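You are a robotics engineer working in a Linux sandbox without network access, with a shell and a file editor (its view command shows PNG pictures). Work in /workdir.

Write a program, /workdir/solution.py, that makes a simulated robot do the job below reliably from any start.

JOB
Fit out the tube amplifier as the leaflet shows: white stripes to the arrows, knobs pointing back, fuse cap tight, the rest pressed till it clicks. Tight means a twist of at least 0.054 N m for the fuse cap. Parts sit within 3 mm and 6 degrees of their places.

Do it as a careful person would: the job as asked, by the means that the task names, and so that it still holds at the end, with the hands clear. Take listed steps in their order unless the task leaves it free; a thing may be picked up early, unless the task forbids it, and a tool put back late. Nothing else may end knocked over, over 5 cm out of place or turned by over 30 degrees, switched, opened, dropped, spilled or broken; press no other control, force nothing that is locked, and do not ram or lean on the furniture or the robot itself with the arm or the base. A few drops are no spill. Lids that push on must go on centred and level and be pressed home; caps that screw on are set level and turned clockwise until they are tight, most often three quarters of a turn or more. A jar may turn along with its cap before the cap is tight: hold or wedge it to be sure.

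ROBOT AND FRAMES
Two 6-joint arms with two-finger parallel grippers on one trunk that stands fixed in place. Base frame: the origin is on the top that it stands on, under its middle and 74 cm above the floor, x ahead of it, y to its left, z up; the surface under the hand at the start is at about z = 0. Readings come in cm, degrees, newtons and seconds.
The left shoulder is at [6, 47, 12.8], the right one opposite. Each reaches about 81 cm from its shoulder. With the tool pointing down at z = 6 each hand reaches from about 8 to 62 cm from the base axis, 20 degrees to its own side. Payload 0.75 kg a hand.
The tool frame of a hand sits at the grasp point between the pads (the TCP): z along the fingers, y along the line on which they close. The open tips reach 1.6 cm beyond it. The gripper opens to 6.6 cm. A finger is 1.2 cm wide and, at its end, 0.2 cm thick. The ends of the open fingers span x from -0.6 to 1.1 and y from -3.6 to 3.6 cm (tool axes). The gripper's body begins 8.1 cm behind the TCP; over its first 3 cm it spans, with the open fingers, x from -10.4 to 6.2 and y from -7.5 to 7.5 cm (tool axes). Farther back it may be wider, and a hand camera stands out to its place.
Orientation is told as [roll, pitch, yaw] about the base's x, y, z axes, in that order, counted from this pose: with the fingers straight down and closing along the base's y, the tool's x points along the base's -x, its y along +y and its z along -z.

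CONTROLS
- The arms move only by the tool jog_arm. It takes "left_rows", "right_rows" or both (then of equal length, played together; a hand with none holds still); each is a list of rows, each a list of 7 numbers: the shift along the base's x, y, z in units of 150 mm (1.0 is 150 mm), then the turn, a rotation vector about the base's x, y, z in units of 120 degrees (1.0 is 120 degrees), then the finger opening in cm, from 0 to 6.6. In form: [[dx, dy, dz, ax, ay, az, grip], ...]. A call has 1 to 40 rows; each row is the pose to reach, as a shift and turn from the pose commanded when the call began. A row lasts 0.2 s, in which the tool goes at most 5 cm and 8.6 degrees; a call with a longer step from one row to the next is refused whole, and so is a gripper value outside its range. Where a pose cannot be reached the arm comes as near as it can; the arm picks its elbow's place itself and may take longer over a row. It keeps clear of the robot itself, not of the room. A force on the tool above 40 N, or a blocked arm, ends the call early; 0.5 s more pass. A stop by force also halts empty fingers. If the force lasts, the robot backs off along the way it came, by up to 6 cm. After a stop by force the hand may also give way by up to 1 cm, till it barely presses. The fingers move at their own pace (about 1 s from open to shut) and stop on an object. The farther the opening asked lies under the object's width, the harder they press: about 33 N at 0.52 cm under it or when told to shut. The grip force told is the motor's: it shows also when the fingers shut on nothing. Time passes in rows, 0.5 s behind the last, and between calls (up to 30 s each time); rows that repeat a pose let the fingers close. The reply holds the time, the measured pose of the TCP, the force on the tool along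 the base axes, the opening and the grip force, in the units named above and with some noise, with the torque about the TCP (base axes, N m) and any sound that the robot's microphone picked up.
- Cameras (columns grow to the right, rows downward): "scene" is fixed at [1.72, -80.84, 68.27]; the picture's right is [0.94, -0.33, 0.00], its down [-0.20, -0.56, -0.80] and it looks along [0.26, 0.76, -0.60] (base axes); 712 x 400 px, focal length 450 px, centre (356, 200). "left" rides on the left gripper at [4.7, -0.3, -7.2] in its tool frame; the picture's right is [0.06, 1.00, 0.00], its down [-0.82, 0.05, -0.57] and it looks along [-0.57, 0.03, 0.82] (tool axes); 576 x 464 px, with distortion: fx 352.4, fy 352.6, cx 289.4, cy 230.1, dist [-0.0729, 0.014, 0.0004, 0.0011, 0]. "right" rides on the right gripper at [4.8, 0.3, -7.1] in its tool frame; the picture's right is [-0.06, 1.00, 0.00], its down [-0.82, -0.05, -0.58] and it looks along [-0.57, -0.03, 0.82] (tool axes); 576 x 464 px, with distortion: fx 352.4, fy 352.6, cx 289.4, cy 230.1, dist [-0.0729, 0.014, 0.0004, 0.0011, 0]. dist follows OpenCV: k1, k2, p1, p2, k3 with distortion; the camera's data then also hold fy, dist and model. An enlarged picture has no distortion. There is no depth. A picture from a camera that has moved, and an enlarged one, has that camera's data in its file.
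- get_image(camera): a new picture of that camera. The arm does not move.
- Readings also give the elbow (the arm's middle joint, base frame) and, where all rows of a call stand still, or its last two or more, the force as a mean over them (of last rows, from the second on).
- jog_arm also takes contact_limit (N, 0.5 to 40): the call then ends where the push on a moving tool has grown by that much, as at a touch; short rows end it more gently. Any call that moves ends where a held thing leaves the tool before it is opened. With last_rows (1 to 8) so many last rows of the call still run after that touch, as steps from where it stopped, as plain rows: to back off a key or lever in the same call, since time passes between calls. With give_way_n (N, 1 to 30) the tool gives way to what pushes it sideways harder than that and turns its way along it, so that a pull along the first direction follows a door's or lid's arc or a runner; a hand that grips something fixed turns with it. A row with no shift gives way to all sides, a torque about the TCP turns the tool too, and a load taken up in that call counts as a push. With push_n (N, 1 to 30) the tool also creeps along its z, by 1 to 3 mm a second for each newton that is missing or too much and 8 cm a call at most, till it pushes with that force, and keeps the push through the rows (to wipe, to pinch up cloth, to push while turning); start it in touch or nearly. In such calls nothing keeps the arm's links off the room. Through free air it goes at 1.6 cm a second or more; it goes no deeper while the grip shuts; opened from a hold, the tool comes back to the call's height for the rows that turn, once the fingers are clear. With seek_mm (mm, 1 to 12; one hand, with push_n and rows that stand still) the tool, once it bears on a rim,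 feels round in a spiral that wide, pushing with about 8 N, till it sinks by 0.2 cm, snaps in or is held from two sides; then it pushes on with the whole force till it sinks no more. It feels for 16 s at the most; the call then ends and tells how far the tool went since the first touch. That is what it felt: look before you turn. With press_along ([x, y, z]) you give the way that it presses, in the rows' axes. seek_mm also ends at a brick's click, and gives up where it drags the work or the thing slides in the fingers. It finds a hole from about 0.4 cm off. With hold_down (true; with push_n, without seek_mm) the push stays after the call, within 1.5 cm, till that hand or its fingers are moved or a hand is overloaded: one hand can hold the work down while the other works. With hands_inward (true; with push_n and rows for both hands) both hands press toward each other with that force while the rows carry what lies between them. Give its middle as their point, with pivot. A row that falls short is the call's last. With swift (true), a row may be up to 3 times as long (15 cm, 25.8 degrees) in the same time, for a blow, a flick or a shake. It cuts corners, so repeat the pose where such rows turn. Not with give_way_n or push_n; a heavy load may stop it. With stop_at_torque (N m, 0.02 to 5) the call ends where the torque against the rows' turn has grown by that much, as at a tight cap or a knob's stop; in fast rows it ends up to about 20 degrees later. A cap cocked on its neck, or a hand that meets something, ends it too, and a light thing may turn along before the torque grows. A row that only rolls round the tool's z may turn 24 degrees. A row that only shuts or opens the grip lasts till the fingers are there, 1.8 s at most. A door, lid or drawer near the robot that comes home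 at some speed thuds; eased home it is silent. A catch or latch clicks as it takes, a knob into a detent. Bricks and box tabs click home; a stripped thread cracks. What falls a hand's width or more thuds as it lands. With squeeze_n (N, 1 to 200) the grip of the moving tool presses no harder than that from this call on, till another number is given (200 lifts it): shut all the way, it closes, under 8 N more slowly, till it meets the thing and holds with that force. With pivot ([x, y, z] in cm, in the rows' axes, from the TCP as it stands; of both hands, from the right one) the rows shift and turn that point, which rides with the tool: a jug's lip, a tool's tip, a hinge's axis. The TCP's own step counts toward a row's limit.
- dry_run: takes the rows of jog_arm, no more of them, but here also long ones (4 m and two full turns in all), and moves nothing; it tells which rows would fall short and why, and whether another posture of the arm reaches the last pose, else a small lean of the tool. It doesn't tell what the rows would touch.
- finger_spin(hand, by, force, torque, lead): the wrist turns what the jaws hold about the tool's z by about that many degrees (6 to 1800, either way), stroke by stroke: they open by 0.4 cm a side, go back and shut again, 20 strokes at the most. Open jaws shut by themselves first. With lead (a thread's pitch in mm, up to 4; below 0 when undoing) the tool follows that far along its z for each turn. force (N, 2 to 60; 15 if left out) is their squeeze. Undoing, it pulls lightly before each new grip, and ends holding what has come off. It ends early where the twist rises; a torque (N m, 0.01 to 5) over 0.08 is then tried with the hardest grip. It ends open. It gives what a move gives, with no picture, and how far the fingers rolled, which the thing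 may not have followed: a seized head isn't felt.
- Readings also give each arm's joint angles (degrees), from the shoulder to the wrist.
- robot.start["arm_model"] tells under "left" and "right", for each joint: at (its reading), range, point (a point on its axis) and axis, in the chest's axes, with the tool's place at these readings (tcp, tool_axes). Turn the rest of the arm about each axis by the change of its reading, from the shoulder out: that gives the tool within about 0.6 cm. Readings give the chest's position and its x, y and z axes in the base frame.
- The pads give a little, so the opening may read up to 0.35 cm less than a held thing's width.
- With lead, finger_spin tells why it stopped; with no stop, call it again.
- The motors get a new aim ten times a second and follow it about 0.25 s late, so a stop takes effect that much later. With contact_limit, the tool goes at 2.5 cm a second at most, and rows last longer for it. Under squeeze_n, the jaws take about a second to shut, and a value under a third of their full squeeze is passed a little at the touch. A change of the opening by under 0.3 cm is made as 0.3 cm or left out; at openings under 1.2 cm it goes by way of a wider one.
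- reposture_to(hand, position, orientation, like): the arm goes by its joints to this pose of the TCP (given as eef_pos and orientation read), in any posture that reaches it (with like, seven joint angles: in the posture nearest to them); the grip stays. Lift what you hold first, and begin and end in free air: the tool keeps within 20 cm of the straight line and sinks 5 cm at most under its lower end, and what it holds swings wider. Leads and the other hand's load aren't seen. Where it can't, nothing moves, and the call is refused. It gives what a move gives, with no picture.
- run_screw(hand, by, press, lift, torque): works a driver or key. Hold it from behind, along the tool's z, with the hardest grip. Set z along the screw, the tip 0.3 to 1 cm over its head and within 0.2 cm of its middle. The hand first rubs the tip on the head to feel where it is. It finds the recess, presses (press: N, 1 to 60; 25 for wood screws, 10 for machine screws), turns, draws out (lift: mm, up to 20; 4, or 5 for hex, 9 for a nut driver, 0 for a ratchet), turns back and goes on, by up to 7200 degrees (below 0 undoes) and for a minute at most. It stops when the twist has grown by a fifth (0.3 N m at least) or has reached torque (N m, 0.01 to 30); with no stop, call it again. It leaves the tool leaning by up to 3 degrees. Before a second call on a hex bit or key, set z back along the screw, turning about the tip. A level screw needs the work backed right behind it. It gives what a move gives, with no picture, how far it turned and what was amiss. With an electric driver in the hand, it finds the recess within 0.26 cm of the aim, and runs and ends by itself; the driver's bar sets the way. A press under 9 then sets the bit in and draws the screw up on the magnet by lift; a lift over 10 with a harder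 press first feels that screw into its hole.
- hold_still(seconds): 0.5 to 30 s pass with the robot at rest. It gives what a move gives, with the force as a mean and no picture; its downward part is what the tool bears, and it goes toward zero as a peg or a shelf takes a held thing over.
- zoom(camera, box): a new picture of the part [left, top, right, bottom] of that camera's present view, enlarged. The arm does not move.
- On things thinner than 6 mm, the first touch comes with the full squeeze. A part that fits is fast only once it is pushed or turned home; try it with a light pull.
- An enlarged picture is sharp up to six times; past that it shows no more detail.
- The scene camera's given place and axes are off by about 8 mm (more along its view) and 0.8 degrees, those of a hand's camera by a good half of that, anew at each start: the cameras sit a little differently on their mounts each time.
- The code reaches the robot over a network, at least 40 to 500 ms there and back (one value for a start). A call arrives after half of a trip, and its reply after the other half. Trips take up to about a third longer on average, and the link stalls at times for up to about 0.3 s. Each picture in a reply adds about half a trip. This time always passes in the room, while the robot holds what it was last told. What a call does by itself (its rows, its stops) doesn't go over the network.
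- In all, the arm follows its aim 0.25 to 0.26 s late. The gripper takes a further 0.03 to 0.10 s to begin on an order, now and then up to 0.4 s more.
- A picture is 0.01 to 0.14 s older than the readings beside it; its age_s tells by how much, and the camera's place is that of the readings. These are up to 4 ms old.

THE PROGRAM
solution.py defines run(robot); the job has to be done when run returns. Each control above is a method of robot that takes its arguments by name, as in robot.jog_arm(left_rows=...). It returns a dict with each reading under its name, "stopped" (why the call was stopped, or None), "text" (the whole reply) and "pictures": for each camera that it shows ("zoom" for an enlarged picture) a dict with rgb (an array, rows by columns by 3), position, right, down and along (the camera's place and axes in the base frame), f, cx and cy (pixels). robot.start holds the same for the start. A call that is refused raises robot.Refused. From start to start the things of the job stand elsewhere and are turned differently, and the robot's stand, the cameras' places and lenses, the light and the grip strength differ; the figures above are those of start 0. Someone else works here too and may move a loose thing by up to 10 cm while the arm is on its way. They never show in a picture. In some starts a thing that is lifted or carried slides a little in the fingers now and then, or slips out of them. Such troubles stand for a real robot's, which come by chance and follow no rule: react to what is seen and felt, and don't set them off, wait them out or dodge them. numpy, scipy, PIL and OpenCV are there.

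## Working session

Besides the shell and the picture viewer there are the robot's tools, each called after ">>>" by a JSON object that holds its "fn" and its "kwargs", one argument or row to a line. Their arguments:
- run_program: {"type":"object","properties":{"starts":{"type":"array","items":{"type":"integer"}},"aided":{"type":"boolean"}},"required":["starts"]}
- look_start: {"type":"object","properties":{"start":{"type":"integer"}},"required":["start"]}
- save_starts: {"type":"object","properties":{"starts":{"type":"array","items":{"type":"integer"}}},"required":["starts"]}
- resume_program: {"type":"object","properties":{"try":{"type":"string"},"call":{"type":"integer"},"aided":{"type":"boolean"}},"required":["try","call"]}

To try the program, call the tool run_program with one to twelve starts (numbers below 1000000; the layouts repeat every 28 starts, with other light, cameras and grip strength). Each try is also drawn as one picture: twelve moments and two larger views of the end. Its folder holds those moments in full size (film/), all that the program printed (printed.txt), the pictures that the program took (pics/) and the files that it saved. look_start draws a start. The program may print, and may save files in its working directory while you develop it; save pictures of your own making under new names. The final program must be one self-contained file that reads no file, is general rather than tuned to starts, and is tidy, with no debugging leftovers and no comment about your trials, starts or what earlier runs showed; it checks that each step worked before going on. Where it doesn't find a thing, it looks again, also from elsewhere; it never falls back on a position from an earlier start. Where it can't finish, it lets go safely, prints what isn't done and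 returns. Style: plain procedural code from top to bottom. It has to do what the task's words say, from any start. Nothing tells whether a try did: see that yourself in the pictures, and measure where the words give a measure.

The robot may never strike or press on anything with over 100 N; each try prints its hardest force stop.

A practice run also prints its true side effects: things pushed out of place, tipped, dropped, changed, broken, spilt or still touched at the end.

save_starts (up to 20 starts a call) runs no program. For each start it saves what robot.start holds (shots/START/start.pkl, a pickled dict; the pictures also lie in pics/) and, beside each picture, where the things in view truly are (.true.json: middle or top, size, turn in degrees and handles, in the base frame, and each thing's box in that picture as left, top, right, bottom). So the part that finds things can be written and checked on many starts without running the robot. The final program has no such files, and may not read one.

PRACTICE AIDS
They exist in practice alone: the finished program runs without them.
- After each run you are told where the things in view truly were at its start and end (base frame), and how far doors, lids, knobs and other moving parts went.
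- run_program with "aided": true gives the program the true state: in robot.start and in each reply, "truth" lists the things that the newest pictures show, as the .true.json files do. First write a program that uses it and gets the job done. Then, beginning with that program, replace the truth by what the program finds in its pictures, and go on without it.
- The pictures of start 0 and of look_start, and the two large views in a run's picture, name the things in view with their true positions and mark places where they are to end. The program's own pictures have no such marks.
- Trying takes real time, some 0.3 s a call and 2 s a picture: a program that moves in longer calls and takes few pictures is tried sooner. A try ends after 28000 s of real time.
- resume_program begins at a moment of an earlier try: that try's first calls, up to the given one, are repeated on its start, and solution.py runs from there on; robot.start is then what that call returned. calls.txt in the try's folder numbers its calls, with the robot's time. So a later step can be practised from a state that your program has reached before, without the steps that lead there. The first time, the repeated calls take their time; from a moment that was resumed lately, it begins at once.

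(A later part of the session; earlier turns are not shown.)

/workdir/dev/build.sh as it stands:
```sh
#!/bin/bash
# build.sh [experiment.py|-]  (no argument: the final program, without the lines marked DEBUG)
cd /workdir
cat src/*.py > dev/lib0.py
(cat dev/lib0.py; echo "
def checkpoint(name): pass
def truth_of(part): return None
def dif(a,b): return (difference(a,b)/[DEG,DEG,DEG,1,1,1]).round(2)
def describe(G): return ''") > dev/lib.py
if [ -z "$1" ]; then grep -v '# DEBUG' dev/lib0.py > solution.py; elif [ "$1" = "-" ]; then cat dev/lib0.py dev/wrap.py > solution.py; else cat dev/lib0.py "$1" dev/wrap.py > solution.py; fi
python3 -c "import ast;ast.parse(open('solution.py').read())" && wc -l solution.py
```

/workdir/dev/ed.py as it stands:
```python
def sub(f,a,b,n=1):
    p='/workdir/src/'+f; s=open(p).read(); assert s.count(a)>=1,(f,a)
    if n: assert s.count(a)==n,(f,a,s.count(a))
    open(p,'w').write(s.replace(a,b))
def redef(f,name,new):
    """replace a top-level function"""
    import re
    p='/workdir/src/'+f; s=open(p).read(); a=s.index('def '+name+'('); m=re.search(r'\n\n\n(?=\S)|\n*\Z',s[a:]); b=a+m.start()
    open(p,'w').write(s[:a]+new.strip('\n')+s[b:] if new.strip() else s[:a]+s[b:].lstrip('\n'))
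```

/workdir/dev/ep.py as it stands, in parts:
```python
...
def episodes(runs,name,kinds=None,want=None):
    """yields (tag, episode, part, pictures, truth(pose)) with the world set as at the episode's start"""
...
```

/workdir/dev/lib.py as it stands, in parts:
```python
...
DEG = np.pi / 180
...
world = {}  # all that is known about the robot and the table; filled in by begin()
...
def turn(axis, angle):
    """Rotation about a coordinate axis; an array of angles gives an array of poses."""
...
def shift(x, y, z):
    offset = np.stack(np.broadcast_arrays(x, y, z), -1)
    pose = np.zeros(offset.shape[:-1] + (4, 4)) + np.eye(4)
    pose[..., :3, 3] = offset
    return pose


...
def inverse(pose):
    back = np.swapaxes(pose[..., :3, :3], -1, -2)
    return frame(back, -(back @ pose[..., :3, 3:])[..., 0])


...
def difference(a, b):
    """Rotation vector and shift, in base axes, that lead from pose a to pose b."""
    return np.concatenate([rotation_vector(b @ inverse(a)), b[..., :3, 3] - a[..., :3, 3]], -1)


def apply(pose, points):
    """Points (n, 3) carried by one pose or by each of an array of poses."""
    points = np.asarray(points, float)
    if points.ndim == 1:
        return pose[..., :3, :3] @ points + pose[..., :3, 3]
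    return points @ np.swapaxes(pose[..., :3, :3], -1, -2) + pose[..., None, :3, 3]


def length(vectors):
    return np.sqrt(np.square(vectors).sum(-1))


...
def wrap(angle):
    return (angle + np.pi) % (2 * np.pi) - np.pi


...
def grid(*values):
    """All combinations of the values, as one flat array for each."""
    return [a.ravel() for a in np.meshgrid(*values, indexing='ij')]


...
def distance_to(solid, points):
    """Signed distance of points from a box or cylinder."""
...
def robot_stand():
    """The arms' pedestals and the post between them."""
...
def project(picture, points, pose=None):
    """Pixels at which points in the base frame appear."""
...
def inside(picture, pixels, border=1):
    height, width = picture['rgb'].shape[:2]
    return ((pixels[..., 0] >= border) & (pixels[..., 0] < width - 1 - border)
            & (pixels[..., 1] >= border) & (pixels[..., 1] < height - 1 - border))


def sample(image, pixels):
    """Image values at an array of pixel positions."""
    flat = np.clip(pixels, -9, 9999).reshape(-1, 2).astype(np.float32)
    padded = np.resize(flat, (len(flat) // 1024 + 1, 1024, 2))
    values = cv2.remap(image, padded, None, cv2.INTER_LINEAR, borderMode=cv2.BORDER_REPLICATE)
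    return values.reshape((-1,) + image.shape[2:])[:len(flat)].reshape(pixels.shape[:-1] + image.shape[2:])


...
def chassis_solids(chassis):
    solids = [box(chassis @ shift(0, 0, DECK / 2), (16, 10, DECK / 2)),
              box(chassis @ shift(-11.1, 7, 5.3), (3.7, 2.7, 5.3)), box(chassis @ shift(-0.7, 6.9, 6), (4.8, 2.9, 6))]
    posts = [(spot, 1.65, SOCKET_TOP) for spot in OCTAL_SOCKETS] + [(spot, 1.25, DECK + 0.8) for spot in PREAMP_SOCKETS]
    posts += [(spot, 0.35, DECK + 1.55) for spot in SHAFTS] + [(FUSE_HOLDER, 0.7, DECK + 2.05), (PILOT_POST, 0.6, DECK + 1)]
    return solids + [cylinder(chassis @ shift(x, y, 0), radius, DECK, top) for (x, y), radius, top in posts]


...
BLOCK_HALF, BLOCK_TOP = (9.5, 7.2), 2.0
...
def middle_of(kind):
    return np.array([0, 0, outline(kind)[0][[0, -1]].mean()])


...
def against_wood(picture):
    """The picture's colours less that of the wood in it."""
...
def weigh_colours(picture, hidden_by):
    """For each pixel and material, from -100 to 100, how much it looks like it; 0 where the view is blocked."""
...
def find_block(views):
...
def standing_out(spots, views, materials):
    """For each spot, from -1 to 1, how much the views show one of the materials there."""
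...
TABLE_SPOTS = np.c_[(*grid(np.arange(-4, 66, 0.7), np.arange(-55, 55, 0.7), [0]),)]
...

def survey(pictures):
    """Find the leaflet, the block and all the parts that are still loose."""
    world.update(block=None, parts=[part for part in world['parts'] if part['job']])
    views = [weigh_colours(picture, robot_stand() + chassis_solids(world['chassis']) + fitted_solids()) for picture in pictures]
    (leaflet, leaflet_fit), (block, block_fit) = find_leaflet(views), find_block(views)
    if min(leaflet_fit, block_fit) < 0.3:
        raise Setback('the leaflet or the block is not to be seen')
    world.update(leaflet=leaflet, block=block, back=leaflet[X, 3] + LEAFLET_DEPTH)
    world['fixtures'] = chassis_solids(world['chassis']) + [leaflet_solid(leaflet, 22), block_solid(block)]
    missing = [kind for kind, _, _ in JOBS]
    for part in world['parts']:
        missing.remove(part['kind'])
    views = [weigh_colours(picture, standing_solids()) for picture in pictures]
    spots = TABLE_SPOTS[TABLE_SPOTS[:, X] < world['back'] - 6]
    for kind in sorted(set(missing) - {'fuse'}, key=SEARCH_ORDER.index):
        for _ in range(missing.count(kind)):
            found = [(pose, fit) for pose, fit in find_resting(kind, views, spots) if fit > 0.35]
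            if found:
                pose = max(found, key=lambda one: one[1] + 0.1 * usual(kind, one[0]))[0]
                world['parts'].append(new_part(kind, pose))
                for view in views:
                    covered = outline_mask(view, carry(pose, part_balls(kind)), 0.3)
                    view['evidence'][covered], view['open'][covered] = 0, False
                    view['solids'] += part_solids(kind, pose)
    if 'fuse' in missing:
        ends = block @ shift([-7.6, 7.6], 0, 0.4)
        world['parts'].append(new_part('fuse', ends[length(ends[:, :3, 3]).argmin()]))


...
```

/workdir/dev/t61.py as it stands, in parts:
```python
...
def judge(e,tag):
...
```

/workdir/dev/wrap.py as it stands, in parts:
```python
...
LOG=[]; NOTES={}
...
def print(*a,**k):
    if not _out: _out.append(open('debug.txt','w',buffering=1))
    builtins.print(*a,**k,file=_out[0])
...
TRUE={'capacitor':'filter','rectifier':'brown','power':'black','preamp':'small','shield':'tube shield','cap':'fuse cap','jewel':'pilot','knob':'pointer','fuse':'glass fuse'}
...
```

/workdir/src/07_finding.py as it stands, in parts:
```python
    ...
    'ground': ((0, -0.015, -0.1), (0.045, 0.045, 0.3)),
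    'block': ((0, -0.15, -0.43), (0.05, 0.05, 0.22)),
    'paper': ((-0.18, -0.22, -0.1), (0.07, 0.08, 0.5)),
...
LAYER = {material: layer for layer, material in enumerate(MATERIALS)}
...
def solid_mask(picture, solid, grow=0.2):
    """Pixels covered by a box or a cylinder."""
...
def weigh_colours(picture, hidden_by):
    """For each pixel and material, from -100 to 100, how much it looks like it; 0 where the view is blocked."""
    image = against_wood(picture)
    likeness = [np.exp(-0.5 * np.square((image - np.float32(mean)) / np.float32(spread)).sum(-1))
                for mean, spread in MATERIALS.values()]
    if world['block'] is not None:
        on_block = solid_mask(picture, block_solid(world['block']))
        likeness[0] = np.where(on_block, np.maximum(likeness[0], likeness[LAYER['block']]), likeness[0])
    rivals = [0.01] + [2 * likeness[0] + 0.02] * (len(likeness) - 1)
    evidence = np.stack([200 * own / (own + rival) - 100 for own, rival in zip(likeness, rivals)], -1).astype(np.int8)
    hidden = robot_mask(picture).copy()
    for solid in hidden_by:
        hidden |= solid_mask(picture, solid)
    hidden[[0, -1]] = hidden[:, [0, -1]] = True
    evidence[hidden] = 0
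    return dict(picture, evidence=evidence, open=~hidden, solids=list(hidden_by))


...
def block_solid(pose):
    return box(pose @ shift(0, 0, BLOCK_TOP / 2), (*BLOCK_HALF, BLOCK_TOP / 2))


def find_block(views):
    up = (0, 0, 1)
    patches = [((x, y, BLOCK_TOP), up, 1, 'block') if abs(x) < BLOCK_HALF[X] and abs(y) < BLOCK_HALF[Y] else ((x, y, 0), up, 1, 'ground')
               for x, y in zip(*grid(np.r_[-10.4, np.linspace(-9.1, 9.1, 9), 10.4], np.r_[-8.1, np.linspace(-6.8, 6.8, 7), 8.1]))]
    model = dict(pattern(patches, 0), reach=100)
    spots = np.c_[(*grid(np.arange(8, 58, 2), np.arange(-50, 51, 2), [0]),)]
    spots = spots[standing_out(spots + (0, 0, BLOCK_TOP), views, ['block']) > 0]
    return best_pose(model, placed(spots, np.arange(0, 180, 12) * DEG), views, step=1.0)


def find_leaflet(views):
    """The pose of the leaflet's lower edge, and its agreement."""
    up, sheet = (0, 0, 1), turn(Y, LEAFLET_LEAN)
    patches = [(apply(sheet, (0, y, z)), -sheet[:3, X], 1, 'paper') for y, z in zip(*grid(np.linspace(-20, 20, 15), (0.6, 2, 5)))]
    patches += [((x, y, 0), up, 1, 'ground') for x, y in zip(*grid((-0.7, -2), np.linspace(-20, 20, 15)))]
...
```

View /workdir/view/a.png

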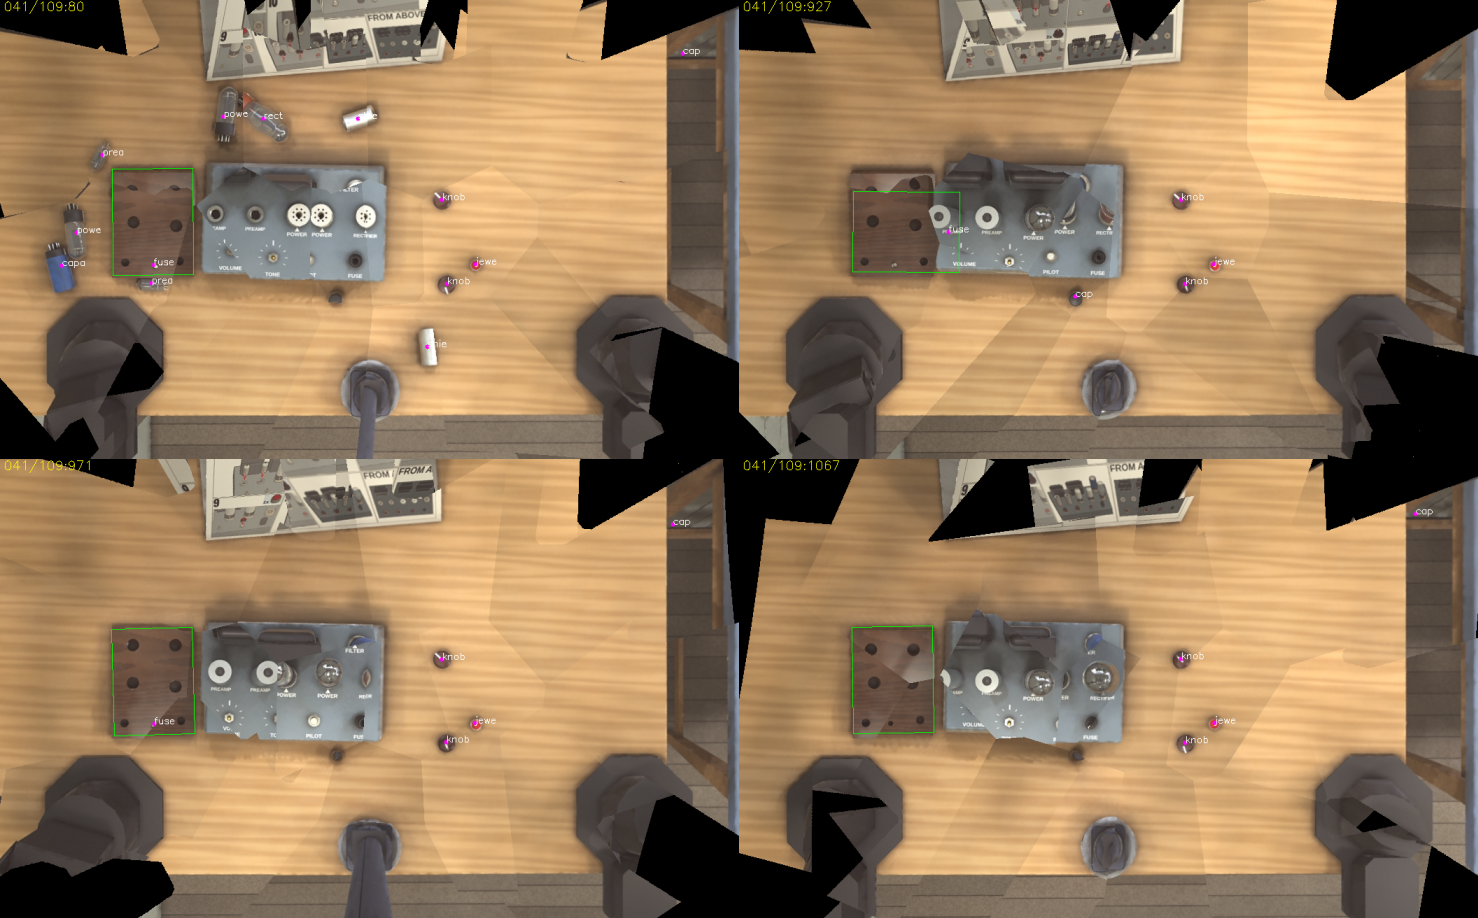

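```bash
cd /workdir/dev; ls ../runs | grep -c .; ls ../runs/*/episodes.pkl | wc -l; cat > t70.py <<'E'
from t61 import *
def truths(e):
    r=world['robot']; ch=[t for x in r.LOG if isinstance(x[2],dict) for t in x[2].get('truth') or [] if 'chassis' in t['name']][0]
    M=world['chassis']@shift(-.1,.3,0)@inverse(shift(*ch['centre'][:2],0)@turn(Z,ch['yaw']*DEG)); T={}
    for p in e['pictures']:
        for t in r.LOG[p['call']][2].get('truth') or []: T[t['name'],tuple(np.round(t['centre']))]=t
    return M,list(T.values())
if __name__=='__main__':
  for tag,e,part,P,truth in episodes(sys.argv[1],'survey',want=lambda e:e['call']<200):
    world.setdefault('back',62); M,T=truths(e); b=[t for t in T if t['name'][:3]=='dri'][0]
    B=M@shift(*b['centre'][:2],0)@turn(Z,(b['yaw']+90)*DEG); S=apply(B,np.c_[(*grid(np.arange(-9,9.1,1),np.arange(-6.5,6.6,1),[2]),)])
    world['block']=None; V=[weigh_colours(p,robot_stand()+chassis_solids(world['chassis'])) for p in P]; C=[]; per=[]
    for v in V:
        px=project(v,S); ok=sample(v['open'].astype(np.uint8),px)>0; ok&=inside(v,px)
        if ok.sum()>30: c=sample(against_wood(v),px[ok]); C.append(c); per.append(np.median(c,0))
    C=np.vstack(C); pose,fit=find_block(V); d=difference(pose,B)
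    print(tag,np.percentile(C,20,axis=0),np.median(C,0),np.percentile(C,80,axis=0),len(per),round(fit,2),length(d[3:]).round(1),round(wrap(2*d[2])/2/DEG),flush=True)
E
OMP_NUM_THREADS=1 python3 t70.py "03* 04*"
```

```text
82
22
038/28:87 [-0.04 -0.18 -0.51] [-0.01 -0.14 -0.43] [ 0.01 -0.12 -0.33] 8 0.78 0.4 -1
038/31:86 [-0.04 -0.19 -0.51] [-0.01 -0.15 -0.42] [ 0.02 -0.12 -0.3 ] 8 0.71 0.1 0
038/34:86 [-0.05 -0.19 -0.58] [-0.02 -0.14 -0.41] [ 0.01 -0.12 -0.29] 8 0.66 0.3 -1
038/39:86 [-0.04 -0.19 -0.51] [-0.01 -0.15 -0.44] [ 0.01 -0.13 -0.34] 9 0.69 0.1 -1
040/57:73 [-0.04 -0.17 -0.53] [-0.01 -0.13 -0.39] [ 0.01 -0.1  -0.27] 6 0.62 0.4 -1
040/57:111 [-0.06 -0.19 -0.52] [-0.02 -0.14 -0.35] [ 0.01 -0.11 -0.23] 8 0.63 0.2 -1
040/57:144 [-0.06 -0.19 -0.54] [-0.02 -0.13 -0.38] [ 0.01 -0.1  -0.26] 6 0.6 0.3 0
040/57:179 [-0.07 -0.19 -0.54] [-0.02 -0.14 -0.33] [ 0.   -0.11 -0.2 ] 8 0.59 0.2 -1
040/58:79 [-0.04 -0.17 -0.58] [-0.01 -0.12 -0.47] [ 0.01 -0.1  -0.27] 7 0.59 0.3 0
040/60:76 [-0.03 -0.15 -0.63] [ 0.   -0.12 -0.47] [ 0.03 -0.09 -0.22] 6 0.52 0.3 1
040/68:77 [-0.05 -0.19 -0.65] [-0.01 -0.15 -0.51] [ 0.01 -0.12 -0.33] 7 0.64 0.5 0
040/70:75 [-0.02 -0.16 -0.49] [ 0.   -0.13 -0.43] [ 0.03 -0.11 -0.36] 6 0.66 0.3 0
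040/72:76 [-0.04 -0.15 -0.57] [-0.01 -0.12 -0.42] [ 0.01 -0.1  -0.29] 5 0.64 0.0 1
040/72:115 [-0.05 -0.17 -0.5 ] [-0.01 -0.13 -0.36] [ 0.01 -0.1  -0.22] 6 0.59 0.2 0
040/75:76 [-0.07 -0.21 -0.53] [-0.01 -0.16 -0.43] [ 0.01 -0.13 -0.25] 3 0.67 0.3 1
040/78:78 [-0.04 -0.18 -0.56] [-0.01 -0.15 -0.47] [ 0.01 -0.13 -0.34] 7 0.67 0.4 1
041/109:80 [-0.01 -0.13 -0.68] [ 0.02 -0.09 -0.5 ] [ 0.03 -0.07 -0.4 ] 6 0.36 2.8 -13
041/85:79 [-0.05 -0.2  -0.51] [ 0.   -0.13 -0.36] [ 0.03 -0.1  -0.18] 9 0.52 0.4 -1
041/89:79 [-0.04 -0.2  -0.51] [-0.   -0.13 -0.4 ] [ 0.02 -0.1  -0.25] 9 0.53 0.2 -2
041/91:76 [-0.08 -0.23 -0.55] [-0.02 -0.15 -0.46] [ 0.01 -0.12 -0.18] 9 0.52 0.4 -1
041/92:79 [-0.06 -0.2  -0.49] [-0.01 -0.13 -0.35] [ 0.02 -0.1  -0.2 ] 8 0.56 0.3 -1
041/93:83 [-0.04 -0.18 -0.53] [-0.   -0.14 -0.43] [ 0.03 -0.12 -0.33] 8 0.69 0.1 0
041/94:77 [-0.07 -0.22 -0.52] [-0.01 -0.15 -0.43] [ 0.01 -0.12 -0.26] 8 0.5 0.3 -1
041/97:116 [-0.06 -0.18 -0.5 ] [-0.01 -0.14 -0.39] [ 0.02 -0.11 -0.23] 9 0.58 0.6 -1
041/99:80 [-0.06 -0.22 -0.54] [-0.01 -0.15 -0.43] [ 0.01 -0.12 -0.26] 10 0.55 0.5 2
```

```bash
cd /workdir/dev; python3 - <<'E'
from ed import *
sub('07_finding.py',"'block': ((0, -0.15, -0.43), (0.05, 0.05, 0.22)),","'block': ((0, -0.135, -0.45), (0.05, 0.055, 0.25)),")
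sub('07_finding.py',"""    if world['block'] is not None:
        on_block = solid_mask(picture, block_solid(world['block']))
        likeness[0] = np.where(on_block, np.maximum(likeness[0], likeness[LAYER['block']]), likeness[0])
    rivals = [0.01] + [2 * likeness[0] + 0.02] * (len(likeness) - 1)
""","""    block = likeness[LAYER['block']]
    if world['block'] is not None:
        likeness[0] = np.where(solid_mask(picture, block_solid(world['block'])), np.maximum(likeness[0], block), likeness[0])
    rivals = [0.01 + block * (world['block'] is None), likeness[0] + 0.02] + [2 * likeness[0] + 0.02] * (len(likeness) - 2)
""")
E
./build.sh -; OMP_NUM_THREADS=1 python3 t70.py "03* 04*" | cut -c1-11,76- | tr '\n' ';'
```

```text
2405 solution.py
038/28:87 [3 0.2 1;038/31:86 [4 0.3 -4;038/34:86 [ 2.6 85;038/39:86 [8 0.5 -2;040/57:73 [7 3.8 82;040/57:111 37 2.7 -89;040/57:144 37 2.8 83;040/57:179 35 2.5 -88;040/58:79 [4 6.8 -89;040/60:76 [ 0.0 -3;040/68:77 [1 2.5 -90;040/70:75 [ 0.4 -1;040/72:76 [9 0.2 -1;040/72:115 48 0.2 -1;040/75:76 [2 0.4 0;040/78:78 [2 3.8 -89;041/109:80 36 4.2 90;041/85:79 [1 0.5 0;041/89:79 [ 0.1 -1;041/91:76 [6 2.8 -89;041/92:79 [9 0.4 -1;041/93:83 [5 0.3 1;041/94:77 [4 0.3 -2;041/97:116 54 0.6 -1;041/99:80 [17 7.5 74;
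```

```bash
cd /workdir/dev; cat > t71.py <<'E'
from t70 import *
ims=[]
for tag,e,part,P,truth in episodes("038_start34 040_start58 041_start109 041_start99",'survey',want=lambda e:e['call']<100):
    world.setdefault('back',62); M,T=truths(e); b=[t for t in T if t['name'][:3]=='dri'][0]
    B=M@shift(*b['centre'][:2],0)@turn(Z,(b['yaw']+90)*DEG)
    world['block']=None; V=[weigh_colours(p,robot_stand()+chassis_solids(world['chassis'])) for p in P]
    xs,ys=np.arange(16,-16,-.1),np.arange(14,-14,-.1); S=apply(B,np.stack(np.broadcast_arrays(xs[:,None],ys[None],2),-1).astype(float).reshape(-1,3))
    col=[]
    for m in ('block','ground'):
        col.append(cv2.cvtColor(((standing_out(S,V,[m]).reshape(len(xs),-1)+1)*127).astype(np.uint8),cv2.COLOR_GRAY2BGR))
    v=min(V,key=lambda v:length(v['pose'][:2,3]-B[:2,3])); col.append(sample(v['rgb'],project(v,S)).reshape(len(xs),-1,3)[:,:,::-1])
    ims.append(np.vstack(col))
cv2.imwrite('/workdir/view/a.png',np.hstack(ims))
E
rm -f ../view/a.png; OMP_NUM_THREADS=1 python3 t71.py
```

```text
(no output)
```

View /workdir/view/a.png

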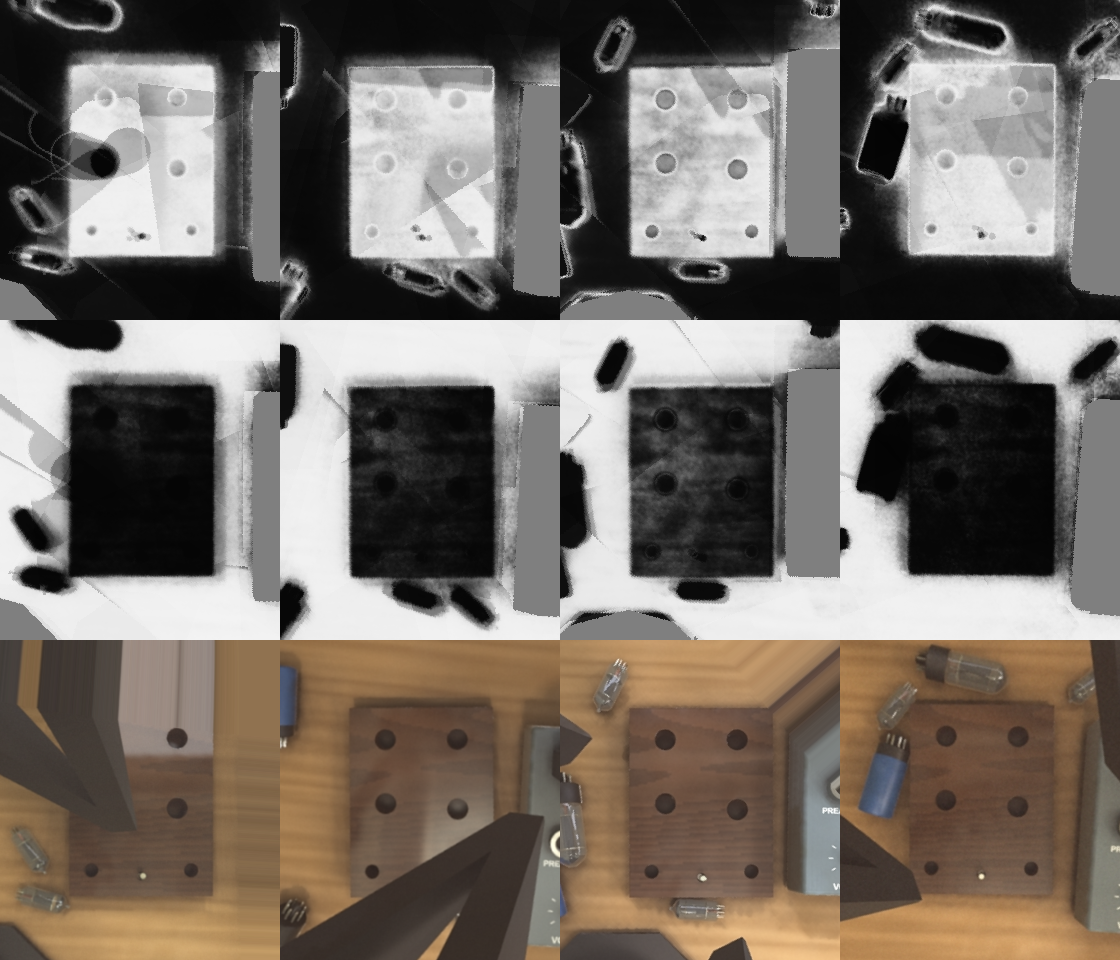

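```bash
cd /workdir/dev; python3 - <<'E'
from ed import *
sub('07_finding.py',"""    block = likeness[LAYER['block']]
    if world['block'] is not None:
        likeness[0] = np.where(solid_mask(picture, block_solid(world['block'])), np.maximum(likeness[0], block), likeness[0])
    rivals = [0.01 + block * (world['block'] is None), likeness[0] + 0.02] + [2 * likeness[0] + 0.02] * (len(likeness) - 2)
""","""    if world['block'] is not None:
        on_block = solid_mask(picture, block_solid(world['block']))
        likeness[0] = np.where(on_block, np.maximum(likeness[0], likeness[LAYER['block']]), likeness[0])
    rivals = [0.01] + [2 * likeness[0] + 0.02] * (len(likeness) - 1)
""")
redef('07_finding.py','find_block','''
def find_block(views):
    """The pose of the drilled block, and from -1 to 1 how much of its top shows its colour."""
    xs, ys, near = np.arange(-5, world['back'], 0.2), np.arange(-55, 60, 0.2), np.arange(-12, 12.1, 0.2)
    evidence = standing_out(np.c_[(*grid(xs, ys, [BLOCK_TOP]),)], views, ['block']).reshape(len(xs), -1)
    found = []
    for angle in np.arange(0, 180) * DEG:
        top = distance_to(block_solid(turn(Z, angle)), np.c_[(*grid(near, near, [1]),)]).reshape(len(near), -1)
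        top = np.clip(0.5 - top / 0.4, 0, 1)
        scores = cv2.filter2D(evidence, -1, top / top.sum(), borderType=cv2.BORDER_CONSTANT)
        row, column = np.unravel_index(scores.argmax(), scores.shape)
        found.append((shift(xs[row], ys[column], 0) @ turn(Z, angle), scores.max()))
    return max(found, key=lambda one: one[1])
''')
E
./build.sh -; time OMP_NUM_THREADS=1 python3 t70.py "03* 04*" | awk '{print $1,$(NF-2),$(NF-1),$NF}' | tr '\n' ';'
```

```text
2409 solution.py
038/28:87 0.71 0.3 0;038/31:86 0.67 0.2 0;038/34:86 0.58 0.3 0;038/39:86 0.63 0.1 0;040/57:73 0.58 0.3 -1;040/57:111 0.55 0.3 -1;040/57:144 0.51 0.2 0;040/57:179 0.5 0.3 0;040/58:79 0.54 0.4 0;040/60:76 0.43 0.3 1;040/68:77 0.59 0.2 0;040/70:75 0.67 0.3 0;040/72:76 0.56 0.2 0;040/72:115 0.51 0.2 0;040/75:76 0.5 0.1 0;040/78:78 0.67 0.0 0;041/109:80 0.4 0.3 0;041/85:79 0.44 0.1 0;041/89:79 0.46 0.2 0;041/91:76 0.41 0.5 -1;041/92:79 0.48 0.3 1;041/93:83 0.68 0.3 1;041/94:77 0.39 0.3 0;041/97:116 0.52 0.3 -1;041/99:80 0.54 0.1 -1;
real	1m55.039s
user	1m52.054s
sys	0m0.479s
```

```bash
cd /workdir/dev; python3 - <<'E'
from ed import *
sub('10_looking.py',"    if min(leaflet_fit, block_fit) < 0.3:\n","    if leaflet_fit < 0.3 or block_fit < 0.15:\n")
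sub('10_looking.py',"    spots = TABLE_SPOTS[TABLE_SPOTS[:, X] < world['back'] - 6]\n","    spots = TABLE_SPOTS[(TABLE_SPOTS[:, X] < world['back'] - 6) & ~beyond_table(views)]\n")
sub('10_looking.py',"def survey(pictures):",'''def beyond_table(views):
    """Which of the table's spots lie past its right or its front edge, where whole rows of them show no wood."""
    wood = standing_out(TABLE_SPOTS, views, ['ground']).reshape(len(np.unique(TABLE_SPOTS[:, X])), -1)
    edges = []
    for axis, rows in ((X, wood.mean(1)), (Y, wood.mean(0))):
        places = np.unique(TABLE_SPOTS[:, axis])
        edges.append(places[np.argmax(rows > -0.1)] + 2 * (rows[0] <= -0.1))
    return (TABLE_SPOTS[:, :2] < edges).any(1)


def survey(pictures):''')
E
./build.sh -; cat > t72.py <<'E'
from t70 import *
import lib
for tag,e,part,P,truth in episodes(sys.argv[1],'survey'):
    world.setdefault('back',62); M,T=truths(e); out=[]
    fr,fl,bt=lib.find_resting,lib.find_leaflet,lib.beyond_table
    def g(v): r=fl(v); out.append(f'leaf {r[1]:.2f}'); return r
    def b(v): r=bt(v); out.append(str(TABLE_SPOTS[~r].min(0)[:2].round())); return r
    def f(kind,views,spots):
        r=fr(kind,views,spots)
        if kind in('cap',):
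            at=[apply(M,t['centre']) for t in T if t['name'].startswith(TRUE[kind])][0]; near=length(spots[:,:2]-at[:2])<3
            out.append('cap %.2f/%.2f'%(max([x[1] for x in fr(kind,views,spots[near])],default=-1),max([x[1] for x in fr(kind,views,spots[~near])],default=-1)))
        else: out.append('%s%.1f'%(kind[:2],max([x[1] for x in r],default=-1)))
        return r
    lib.find_resting,lib.find_leaflet,lib.beyond_table=f,g,b
    try: survey(P)
    except Setback as x: out.append(str(x))
    lib.find_resting,lib.find_leaflet,lib.beyond_table=fr,fl,bt
    judge(e,tag+' '+' '.join(out))
E
(OMP_NUM_THREADS=1 python3 t72.py "03* 040*" > /tmp/a.txt &  OMP_NUM_THREADS=1 python3 t72.py "041*" > /tmp/b.txt; wait); cat /tmp/a.txt /tmp/b.txt; nproc
```

```text
2419 solution.py
Still running in the background as job /tmp/bash_jobs.1000/2cece3f9dee7 (pid 9557).
```

```bash
nproc; cat /tmp/bash_jobs.1000/2cece3f9dee7/rc; cat /tmp/a.txt /tmp/b.txt; ps aux | grep t72 | head -3
```

```text
2
0
038/28:87 leaf 0.89 [ -4. -55.] ca0.8 re0.7 po0.7 po0.7 sh0.7 sh0.7 pr0.7 pr0.7 je0.9 kn0.7 kn0.6 cap 0.62/0.61 13 
038/28:617 leaf 0.82 [ -4. -55.] sh0.7 sh0.7 pr0.7 je0.9 kn0.7 kn0.6 cap 0.63/0.46 13 
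038/31:86 leaf 0.89 [ -4. -55.] ca0.5 re0.7 po0.7 po0.7 sh0.7 sh0.7 pr0.7 pr0.6 je0.9 kn0.7 kn0.7 cap 0.65/0.43 13 
038/34:86 leaf 0.86 [ -4. -55.] ca0.6 re0.8 po0.7 po0.7 sh0.8 sh0.7 pr0.8 pr0.7 je0.9 kn0.7 kn0.7 cap 0.72/0.46 13 
038/34:430 leaf 0.88 [ -4. -55.] po0.7 sh0.8 sh0.7 pr0.8 pr0.7 je0.9 kn0.7 kn0.7 cap 0.77/0.70 13 
038/34:660 leaf 0.88 [ -4. -55.] sh0.7 sh0.7 pr0.7 je0.9 kn0.7 kn0.7 cap 0.67/0.52 13 
038/34:728 leaf 0.86 [ -4. -55.] sh0.7 sh0.6 pr0.7 je0.8 kn0.7 kn0.6 cap 0.72/0.51 13 
038/34:793 leaf 0.87 [ -4. -55.] sh0.7 sh0.8 pr0.7 je0.9 kn0.8 kn0.6 cap 0.79/0.45 13 
038/34:859 leaf 0.89 [ -4. -55.] sh0.8 sh0.7 pr0.7 je0.9 kn0.7 kn0.7 cap 0.70/0.53 13 
038/39:86 leaf 0.90 [ -4. -55.] ca0.8 re0.7 po0.7 po0.7 sh0.7 sh0.7 pr0.7 pr0.7 je0.9 kn0.7 kn0.7 cap 0.70/0.46 13 
038/39:731 leaf 0.91 [ -4. -55.] sh0.7 sh0.7 pr0.6 pr0.3 je0.9 kn0.7 kn0.7 cap 0.72/0.53 13 MISS preamp[ 23. -17.   7.] t90
038/39:938 leaf 0.91 [ -4. -55.] sh0.7 sh0.7 pr0.2 je0.8 kn0.7 kn0.6 cap 0.67/0.50 13 MISS preamp[ 22. -16.   6.] t90
038/39:978 leaf 0.91 [ -4. -55.] sh0.8 sh0.7 pr0.6 je0.9 kn0.7 kn0.7 cap 0.69/0.53 13 MISS preamp[ 22. -16.   6.] t90; FALSE preamp[67. 20.  1.]
038/39:1028 leaf 0.90 [ -4. -55.] sh0.7 sh0.7 pr0.2 je0.9 kn0.7 kn0.6 cap 0.64/0.12 13 MISS preamp[ 22. -16.   6.] t90
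038/39:1068 leaf 0.90 [ -4. -55.] sh0.7 sh0.7 pr0.2 je0.9 kn0.7 kn0.6 cap 0.63/0.28 13 MISS preamp[ 22. -16.   6.] t90
040/57:73 leaf 0.81 [ -4. -55.] ca0.8 re0.7 po0.7 po0.5 sh0.6 sh0.5 pr0.8 pr0.8 je0.9 kn0.7 kn0.7 cap 0.69/0.54 13 
040/57:111 leaf 0.82 [ -4. -55.] ca0.7 re0.6 po0.7 po0.5 sh0.7 sh0.6 pr0.8 pr0.8 je0.9 kn0.7 kn0.7 cap 0.64/0.56 13 
040/57:144 leaf 0.83 [ -4. -55.] ca0.6 re0.6 po0.7 po0.6 sh0.7 sh0.7 pr0.8 pr0.8 je0.9 kn0.7 kn0.7 cap 0.61/0.51 13 
040/57:179 leaf 0.82 [ -4. -55.] ca0.7 re0.6 po0.7 po0.6 sh0.7 sh0.6 pr0.8 pr0.8 je0.9 kn0.7 kn0.7 cap 0.75/0.54 13 
040/57:214 leaf 0.82 [ -4. -55.] ca0.7 re0.6 po0.7 po0.6 sh0.7 sh0.6 pr0.8 pr0.8 je0.9 kn0.7 kn0.7 cap 0.66/0.58 13 
040/58:79 leaf 0.87 [ -4. -55.] ca0.8 re0.7 po0.7 po0.7 sh0.7 sh0.6 pr0.7 pr0.7 je0.8 kn0.6 kn0.6 cap 0.49/0.46 13 
040/60:76 leaf 0.90 [ -4. -55.] ca0.7 re0.7 po0.7 po0.7 sh0.7 sh0.6 pr0.7 pr0.6 je0.9 kn0.6 kn0.6 cap 0.55/0.35 13 
040/60:555 leaf 0.90 [ -4. -55.] sh0.7 sh0.5 pr0.7 je0.9 kn0.6 kn0.6 cap 0.50/0.40 13 
040/68:77 leaf 0.76 [ -4. -55.] ca0.6 re0.7 po0.7 po0.6 sh0.7 sh0.7 pr0.7 pr0.7 je0.9 kn0.7 kn0.6 cap 0.58/0.33 13 
040/70:75 leaf 0.91 [ -4. -55.] ca0.7 re0.7 po0.8 po0.7 sh0.6 sh0.6 pr0.7 pr0.7 je0.8 kn0.7 kn0.7 cap 0.60/0.22 13 jewel off 0.4/90
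040/72:76 leaf 0.90 [ -4. -55.] ca0.8 re0.8 po0.7 po0.7 sh0.7 sh0.7 pr0.7 pr0.7 je0.9 kn0.7 kn0.7 cap 0.62/0.40 13 
040/72:115 leaf 0.90 [ -4. -55.] ca0.7 re0.8 po0.8 po0.7 sh0.7 sh0.6 pr0.7 pr0.7 je0.9 kn0.7 kn0.7 cap 0.58/0.50 13 jewel off 0.4/122
040/72:200 leaf 0.88 [ -4. -55.] ca0.8 re0.7 po0.7 po0.7 sh0.7 sh0.7 pr0.8 pr0.7 je0.9 kn0.7 kn0.7 cap 0.63/0.46 13 
040/72:1040 leaf 0.89 [ -4. -55.] sh0.5 je0.9 kn0.7 kn0.7 cap 0.64/0.48 13 MISS shield[12.  6.  3.] t0; FALSE shield[ 4. -2.  0.]
040/72:1086 leaf 0.90 [ -4. -55.] sh0.2 je0.9 kn0.7 kn0.7 cap 0.64/0.49 13 MISS shield[12.  6.  3.] t0
040/75:76 leaf 0.88 [ -4. -51.] ca0.6 re0.6 po0.7 po0.6 sh0.7 sh0.7 pr0.7 pr0.6 je0.9 kn0.7 kn0.6 cap 0.64/0.37 13 
040/75:935 leaf 0.89 [ -4. -51.] sh0.6 je0.9 kn0.7 kn0.6 cap 0.69/0.19 13 jewel off 0.8/122
040/75:1129 leaf 0.87 [ -4. -51.] je0.9 kn0.7 kn0.6 cap 0.67/0.64 13 jewel off 0.7/139
040/78:78 leaf 0.86 [ -4. -55.] ca0.8 re0.6 po0.7 po0.7 sh0.7 sh0.7 pr0.6 pr0.6 je0.9 kn0.7 kn0.7 cap 0.60/0.49 13 
041/109:80 leaf 0.85 [ -4. -51.] ca0.7 re0.6 po0.8 po0.7 sh0.7 sh0.6 pr0.7 pr0.7 je0.9 kn0.6 kn0.6 cap 0.61/0.41 13 
041/109:927 leaf 0.89 [ -4. -51.] je0.9 kn0.6 kn0.6 cap 0.60/0.44 13 
041/109:971 leaf 0.89 [ -4. -51.] je0.9 kn0.7 kn0.6 cap 0.60/0.40 13 
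041/109:1067 leaf 0.85 [ -4. -51.] je0.9 kn0.6 kn0.6 cap 0.52/0.44 13 
041/109:1109 leaf 0.90 [ -4. -51.] je0.9 kn0.7 kn0.6 cap 0.60/0.44 13 
041/85:79 leaf 0.83 [ -4. -55.] ca0.7 re0.7 po0.7 po0.7 sh0.7 sh0.7 pr0.8 pr0.7 je0.9 kn0.7 kn0.7 cap 0.57/0.55 13 
041/89:79 leaf 0.87 [ -4. -55.] ca0.7 re0.8 po0.7 po0.7 sh0.7 sh0.6 pr0.8 pr0.7 je0.9 kn0.7 kn0.5 cap 0.62/0.57 13 
041/91:76 leaf 0.90 [ -4. -55.] ca0.8 re0.8 po0.7 po0.7 sh0.7 sh0.7 pr0.8 pr0.8 je0.9 kn0.8 kn0.7 cap 0.65/0.28 13 
041/91:649 leaf 0.87 [ -4. -55.] sh0.6 je0.9 kn0.7 kn0.7 cap 0.64/0.29 13 
041/92:79 leaf 0.90 [ -4. -55.] ca0.7 re0.7 po0.8 po0.7 sh0.7 sh0.7 pr0.8 pr0.8 je0.9 kn0.6 kn0.6 cap 0.55/0.58 13 jewel off 0.3/139
041/93:83 leaf 0.91 [ -4. -55.] ca0.8 re0.6 po0.7 po0.7 sh0.7 sh0.6 pr0.7 pr0.7 je0.9 kn0.6 kn0.6 cap 0.53/0.54 13 
041/93:856 leaf 0.92 [ -4. -55.] je-1.0 kn0.7 kn0.6 cap 0.59/0.54 13 MISS jewel[  4. -14.   1.] t0
041/94:77 leaf 0.89 [ -4. -55.] ca0.8 re0.7 po0.7 po0.7 sh0.7 sh0.7 pr0.7 pr0.6 je0.9 kn0.7 kn0.6 cap 0.61/0.45 13 
041/97:116 leaf 0.92 [ -4. -55.] ca0.8 re0.7 po0.7 po0.7 sh0.8 sh0.7 pr0.8 pr0.8 je0.9 kn0.7 kn0.7 cap 0.59/0.56 13 
041/99:80 leaf 0.90 [ -4. -55.] ca0.7 re0.8 po0.8 po0.7 sh0.7 sh0.6 pr0.8 pr0.8 je0.9 kn0.7 kn0.7 cap 0.60/0.55 13 
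041/99:229 leaf 0.81 [ -4. -55.] re0.7 po0.8 po0.7 sh0.7 sh0.6 pr0.8 pr0.7 je0.9 kn0.7 kn0.7 cap 0.59/0.60 13 
agent     9699  0.0  0.0   4320  2636 ?        S    20:34   0:00 grep t72
```

```bash
cd /workdir/dev; cat > t73.py <<'E'
from t70 import *
import lib,pickle
ims=[]
for tag,e,part,P,truth in episodes("038_start28 040_start58 041_start85 041_start89 041_start92 041_start93 041_start97 041_start99",'survey',want=lambda e:e['call']<120):
    world.setdefault('back',62); M,T=truths(e); out=[]
    fr=lib.find_resting
    def f(kind,views,spots):
        r=fr(kind,views,spots)
        if kind in('cap',):
            at=[apply(M,t['centre']) for t in T if t['name'].startswith(TRUE[kind])][0]; near=length(spots[:,:2]-at[:2])<3
            col=[]
            for s in (near,~near):
                pose,fit=max(fr(kind,views,spots[s]),key=lambda x:x[1]); m=apply(pose,middle_of(kind))
                out.append(f'{m.round(1)} zz{pose[2,2]:.1f} {fit:.2f}')
                V=sorted([v for v in views if inside(v,project(v,m)) and sample(v['open'].astype(np.uint8),project(v,m[None]))[0]],key=lambda v:length(v['pose'][:3,3]-m))
                out.append(str(len(V)))
                for v in (V+V+views)[:2]:
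                    im=v['rgb'][:,:,::-1].copy(); im[~v['open']]=im[~v['open']]*.7+(70,0,0); c=project(v,m)
                    col.append(cv2.resize(cv2.getRectSubPix(im,(90,90),tuple(c.tolist())),(180,180)))
            ims.append(np.vstack(col))
        return r
    lib.find_resting=f; survey(P); lib.find_resting=fr; print(tag,*out,flush=True)
cv2.imwrite('/workdir/view/a.png',np.hstack(ims))
E
rm -f ../view/a.png; OMP_NUM_THREADS=1 timeout 550 python3 t73.py
```

```text
038/28:87 [ 18.7 -37.    1.3] zz-1.0 0.62 7 [ 63.9 -43.3   1.1] zz0.0 0.61 1
040/58:79 [ 29.3 -30.8   1.3] zz-1.0 0.48 4 [-4.2 41.7  1.1] zz0.0 0.46 1
041/85:79 [ 45.  -35.1   1.3] zz-1.0 0.57 4 [ -4.2 -42.2   1.1] zz0.0 0.55 2
041/89:79 [ 13.  -32.8   1.4] zz1.0 0.62 4 [-4.4 42.2  1.1] zz0.0 0.56 1
041/92:79 [  5.4 -15.9   1.3] zz-1.0 0.55 4 [-4.5 42.   1.1] zz0.0 0.57 1
041/93:83 [  2.3 -28.8   1.3] zz-1.0 0.54 3 [ -4.2 -42.4   1.1] zz0.0 0.53 2
041/97:116 [ 39.4 -45.    1.3] zz-1.0 0.59 5 [ -4.3 -42.2   1.1] zz0.0 0.56 3
041/99:80 [ 34.9 -40.4   1.3] zz-1.0 0.61 5 [-4.7 42.   1.1] zz0.0 0.56 1
```

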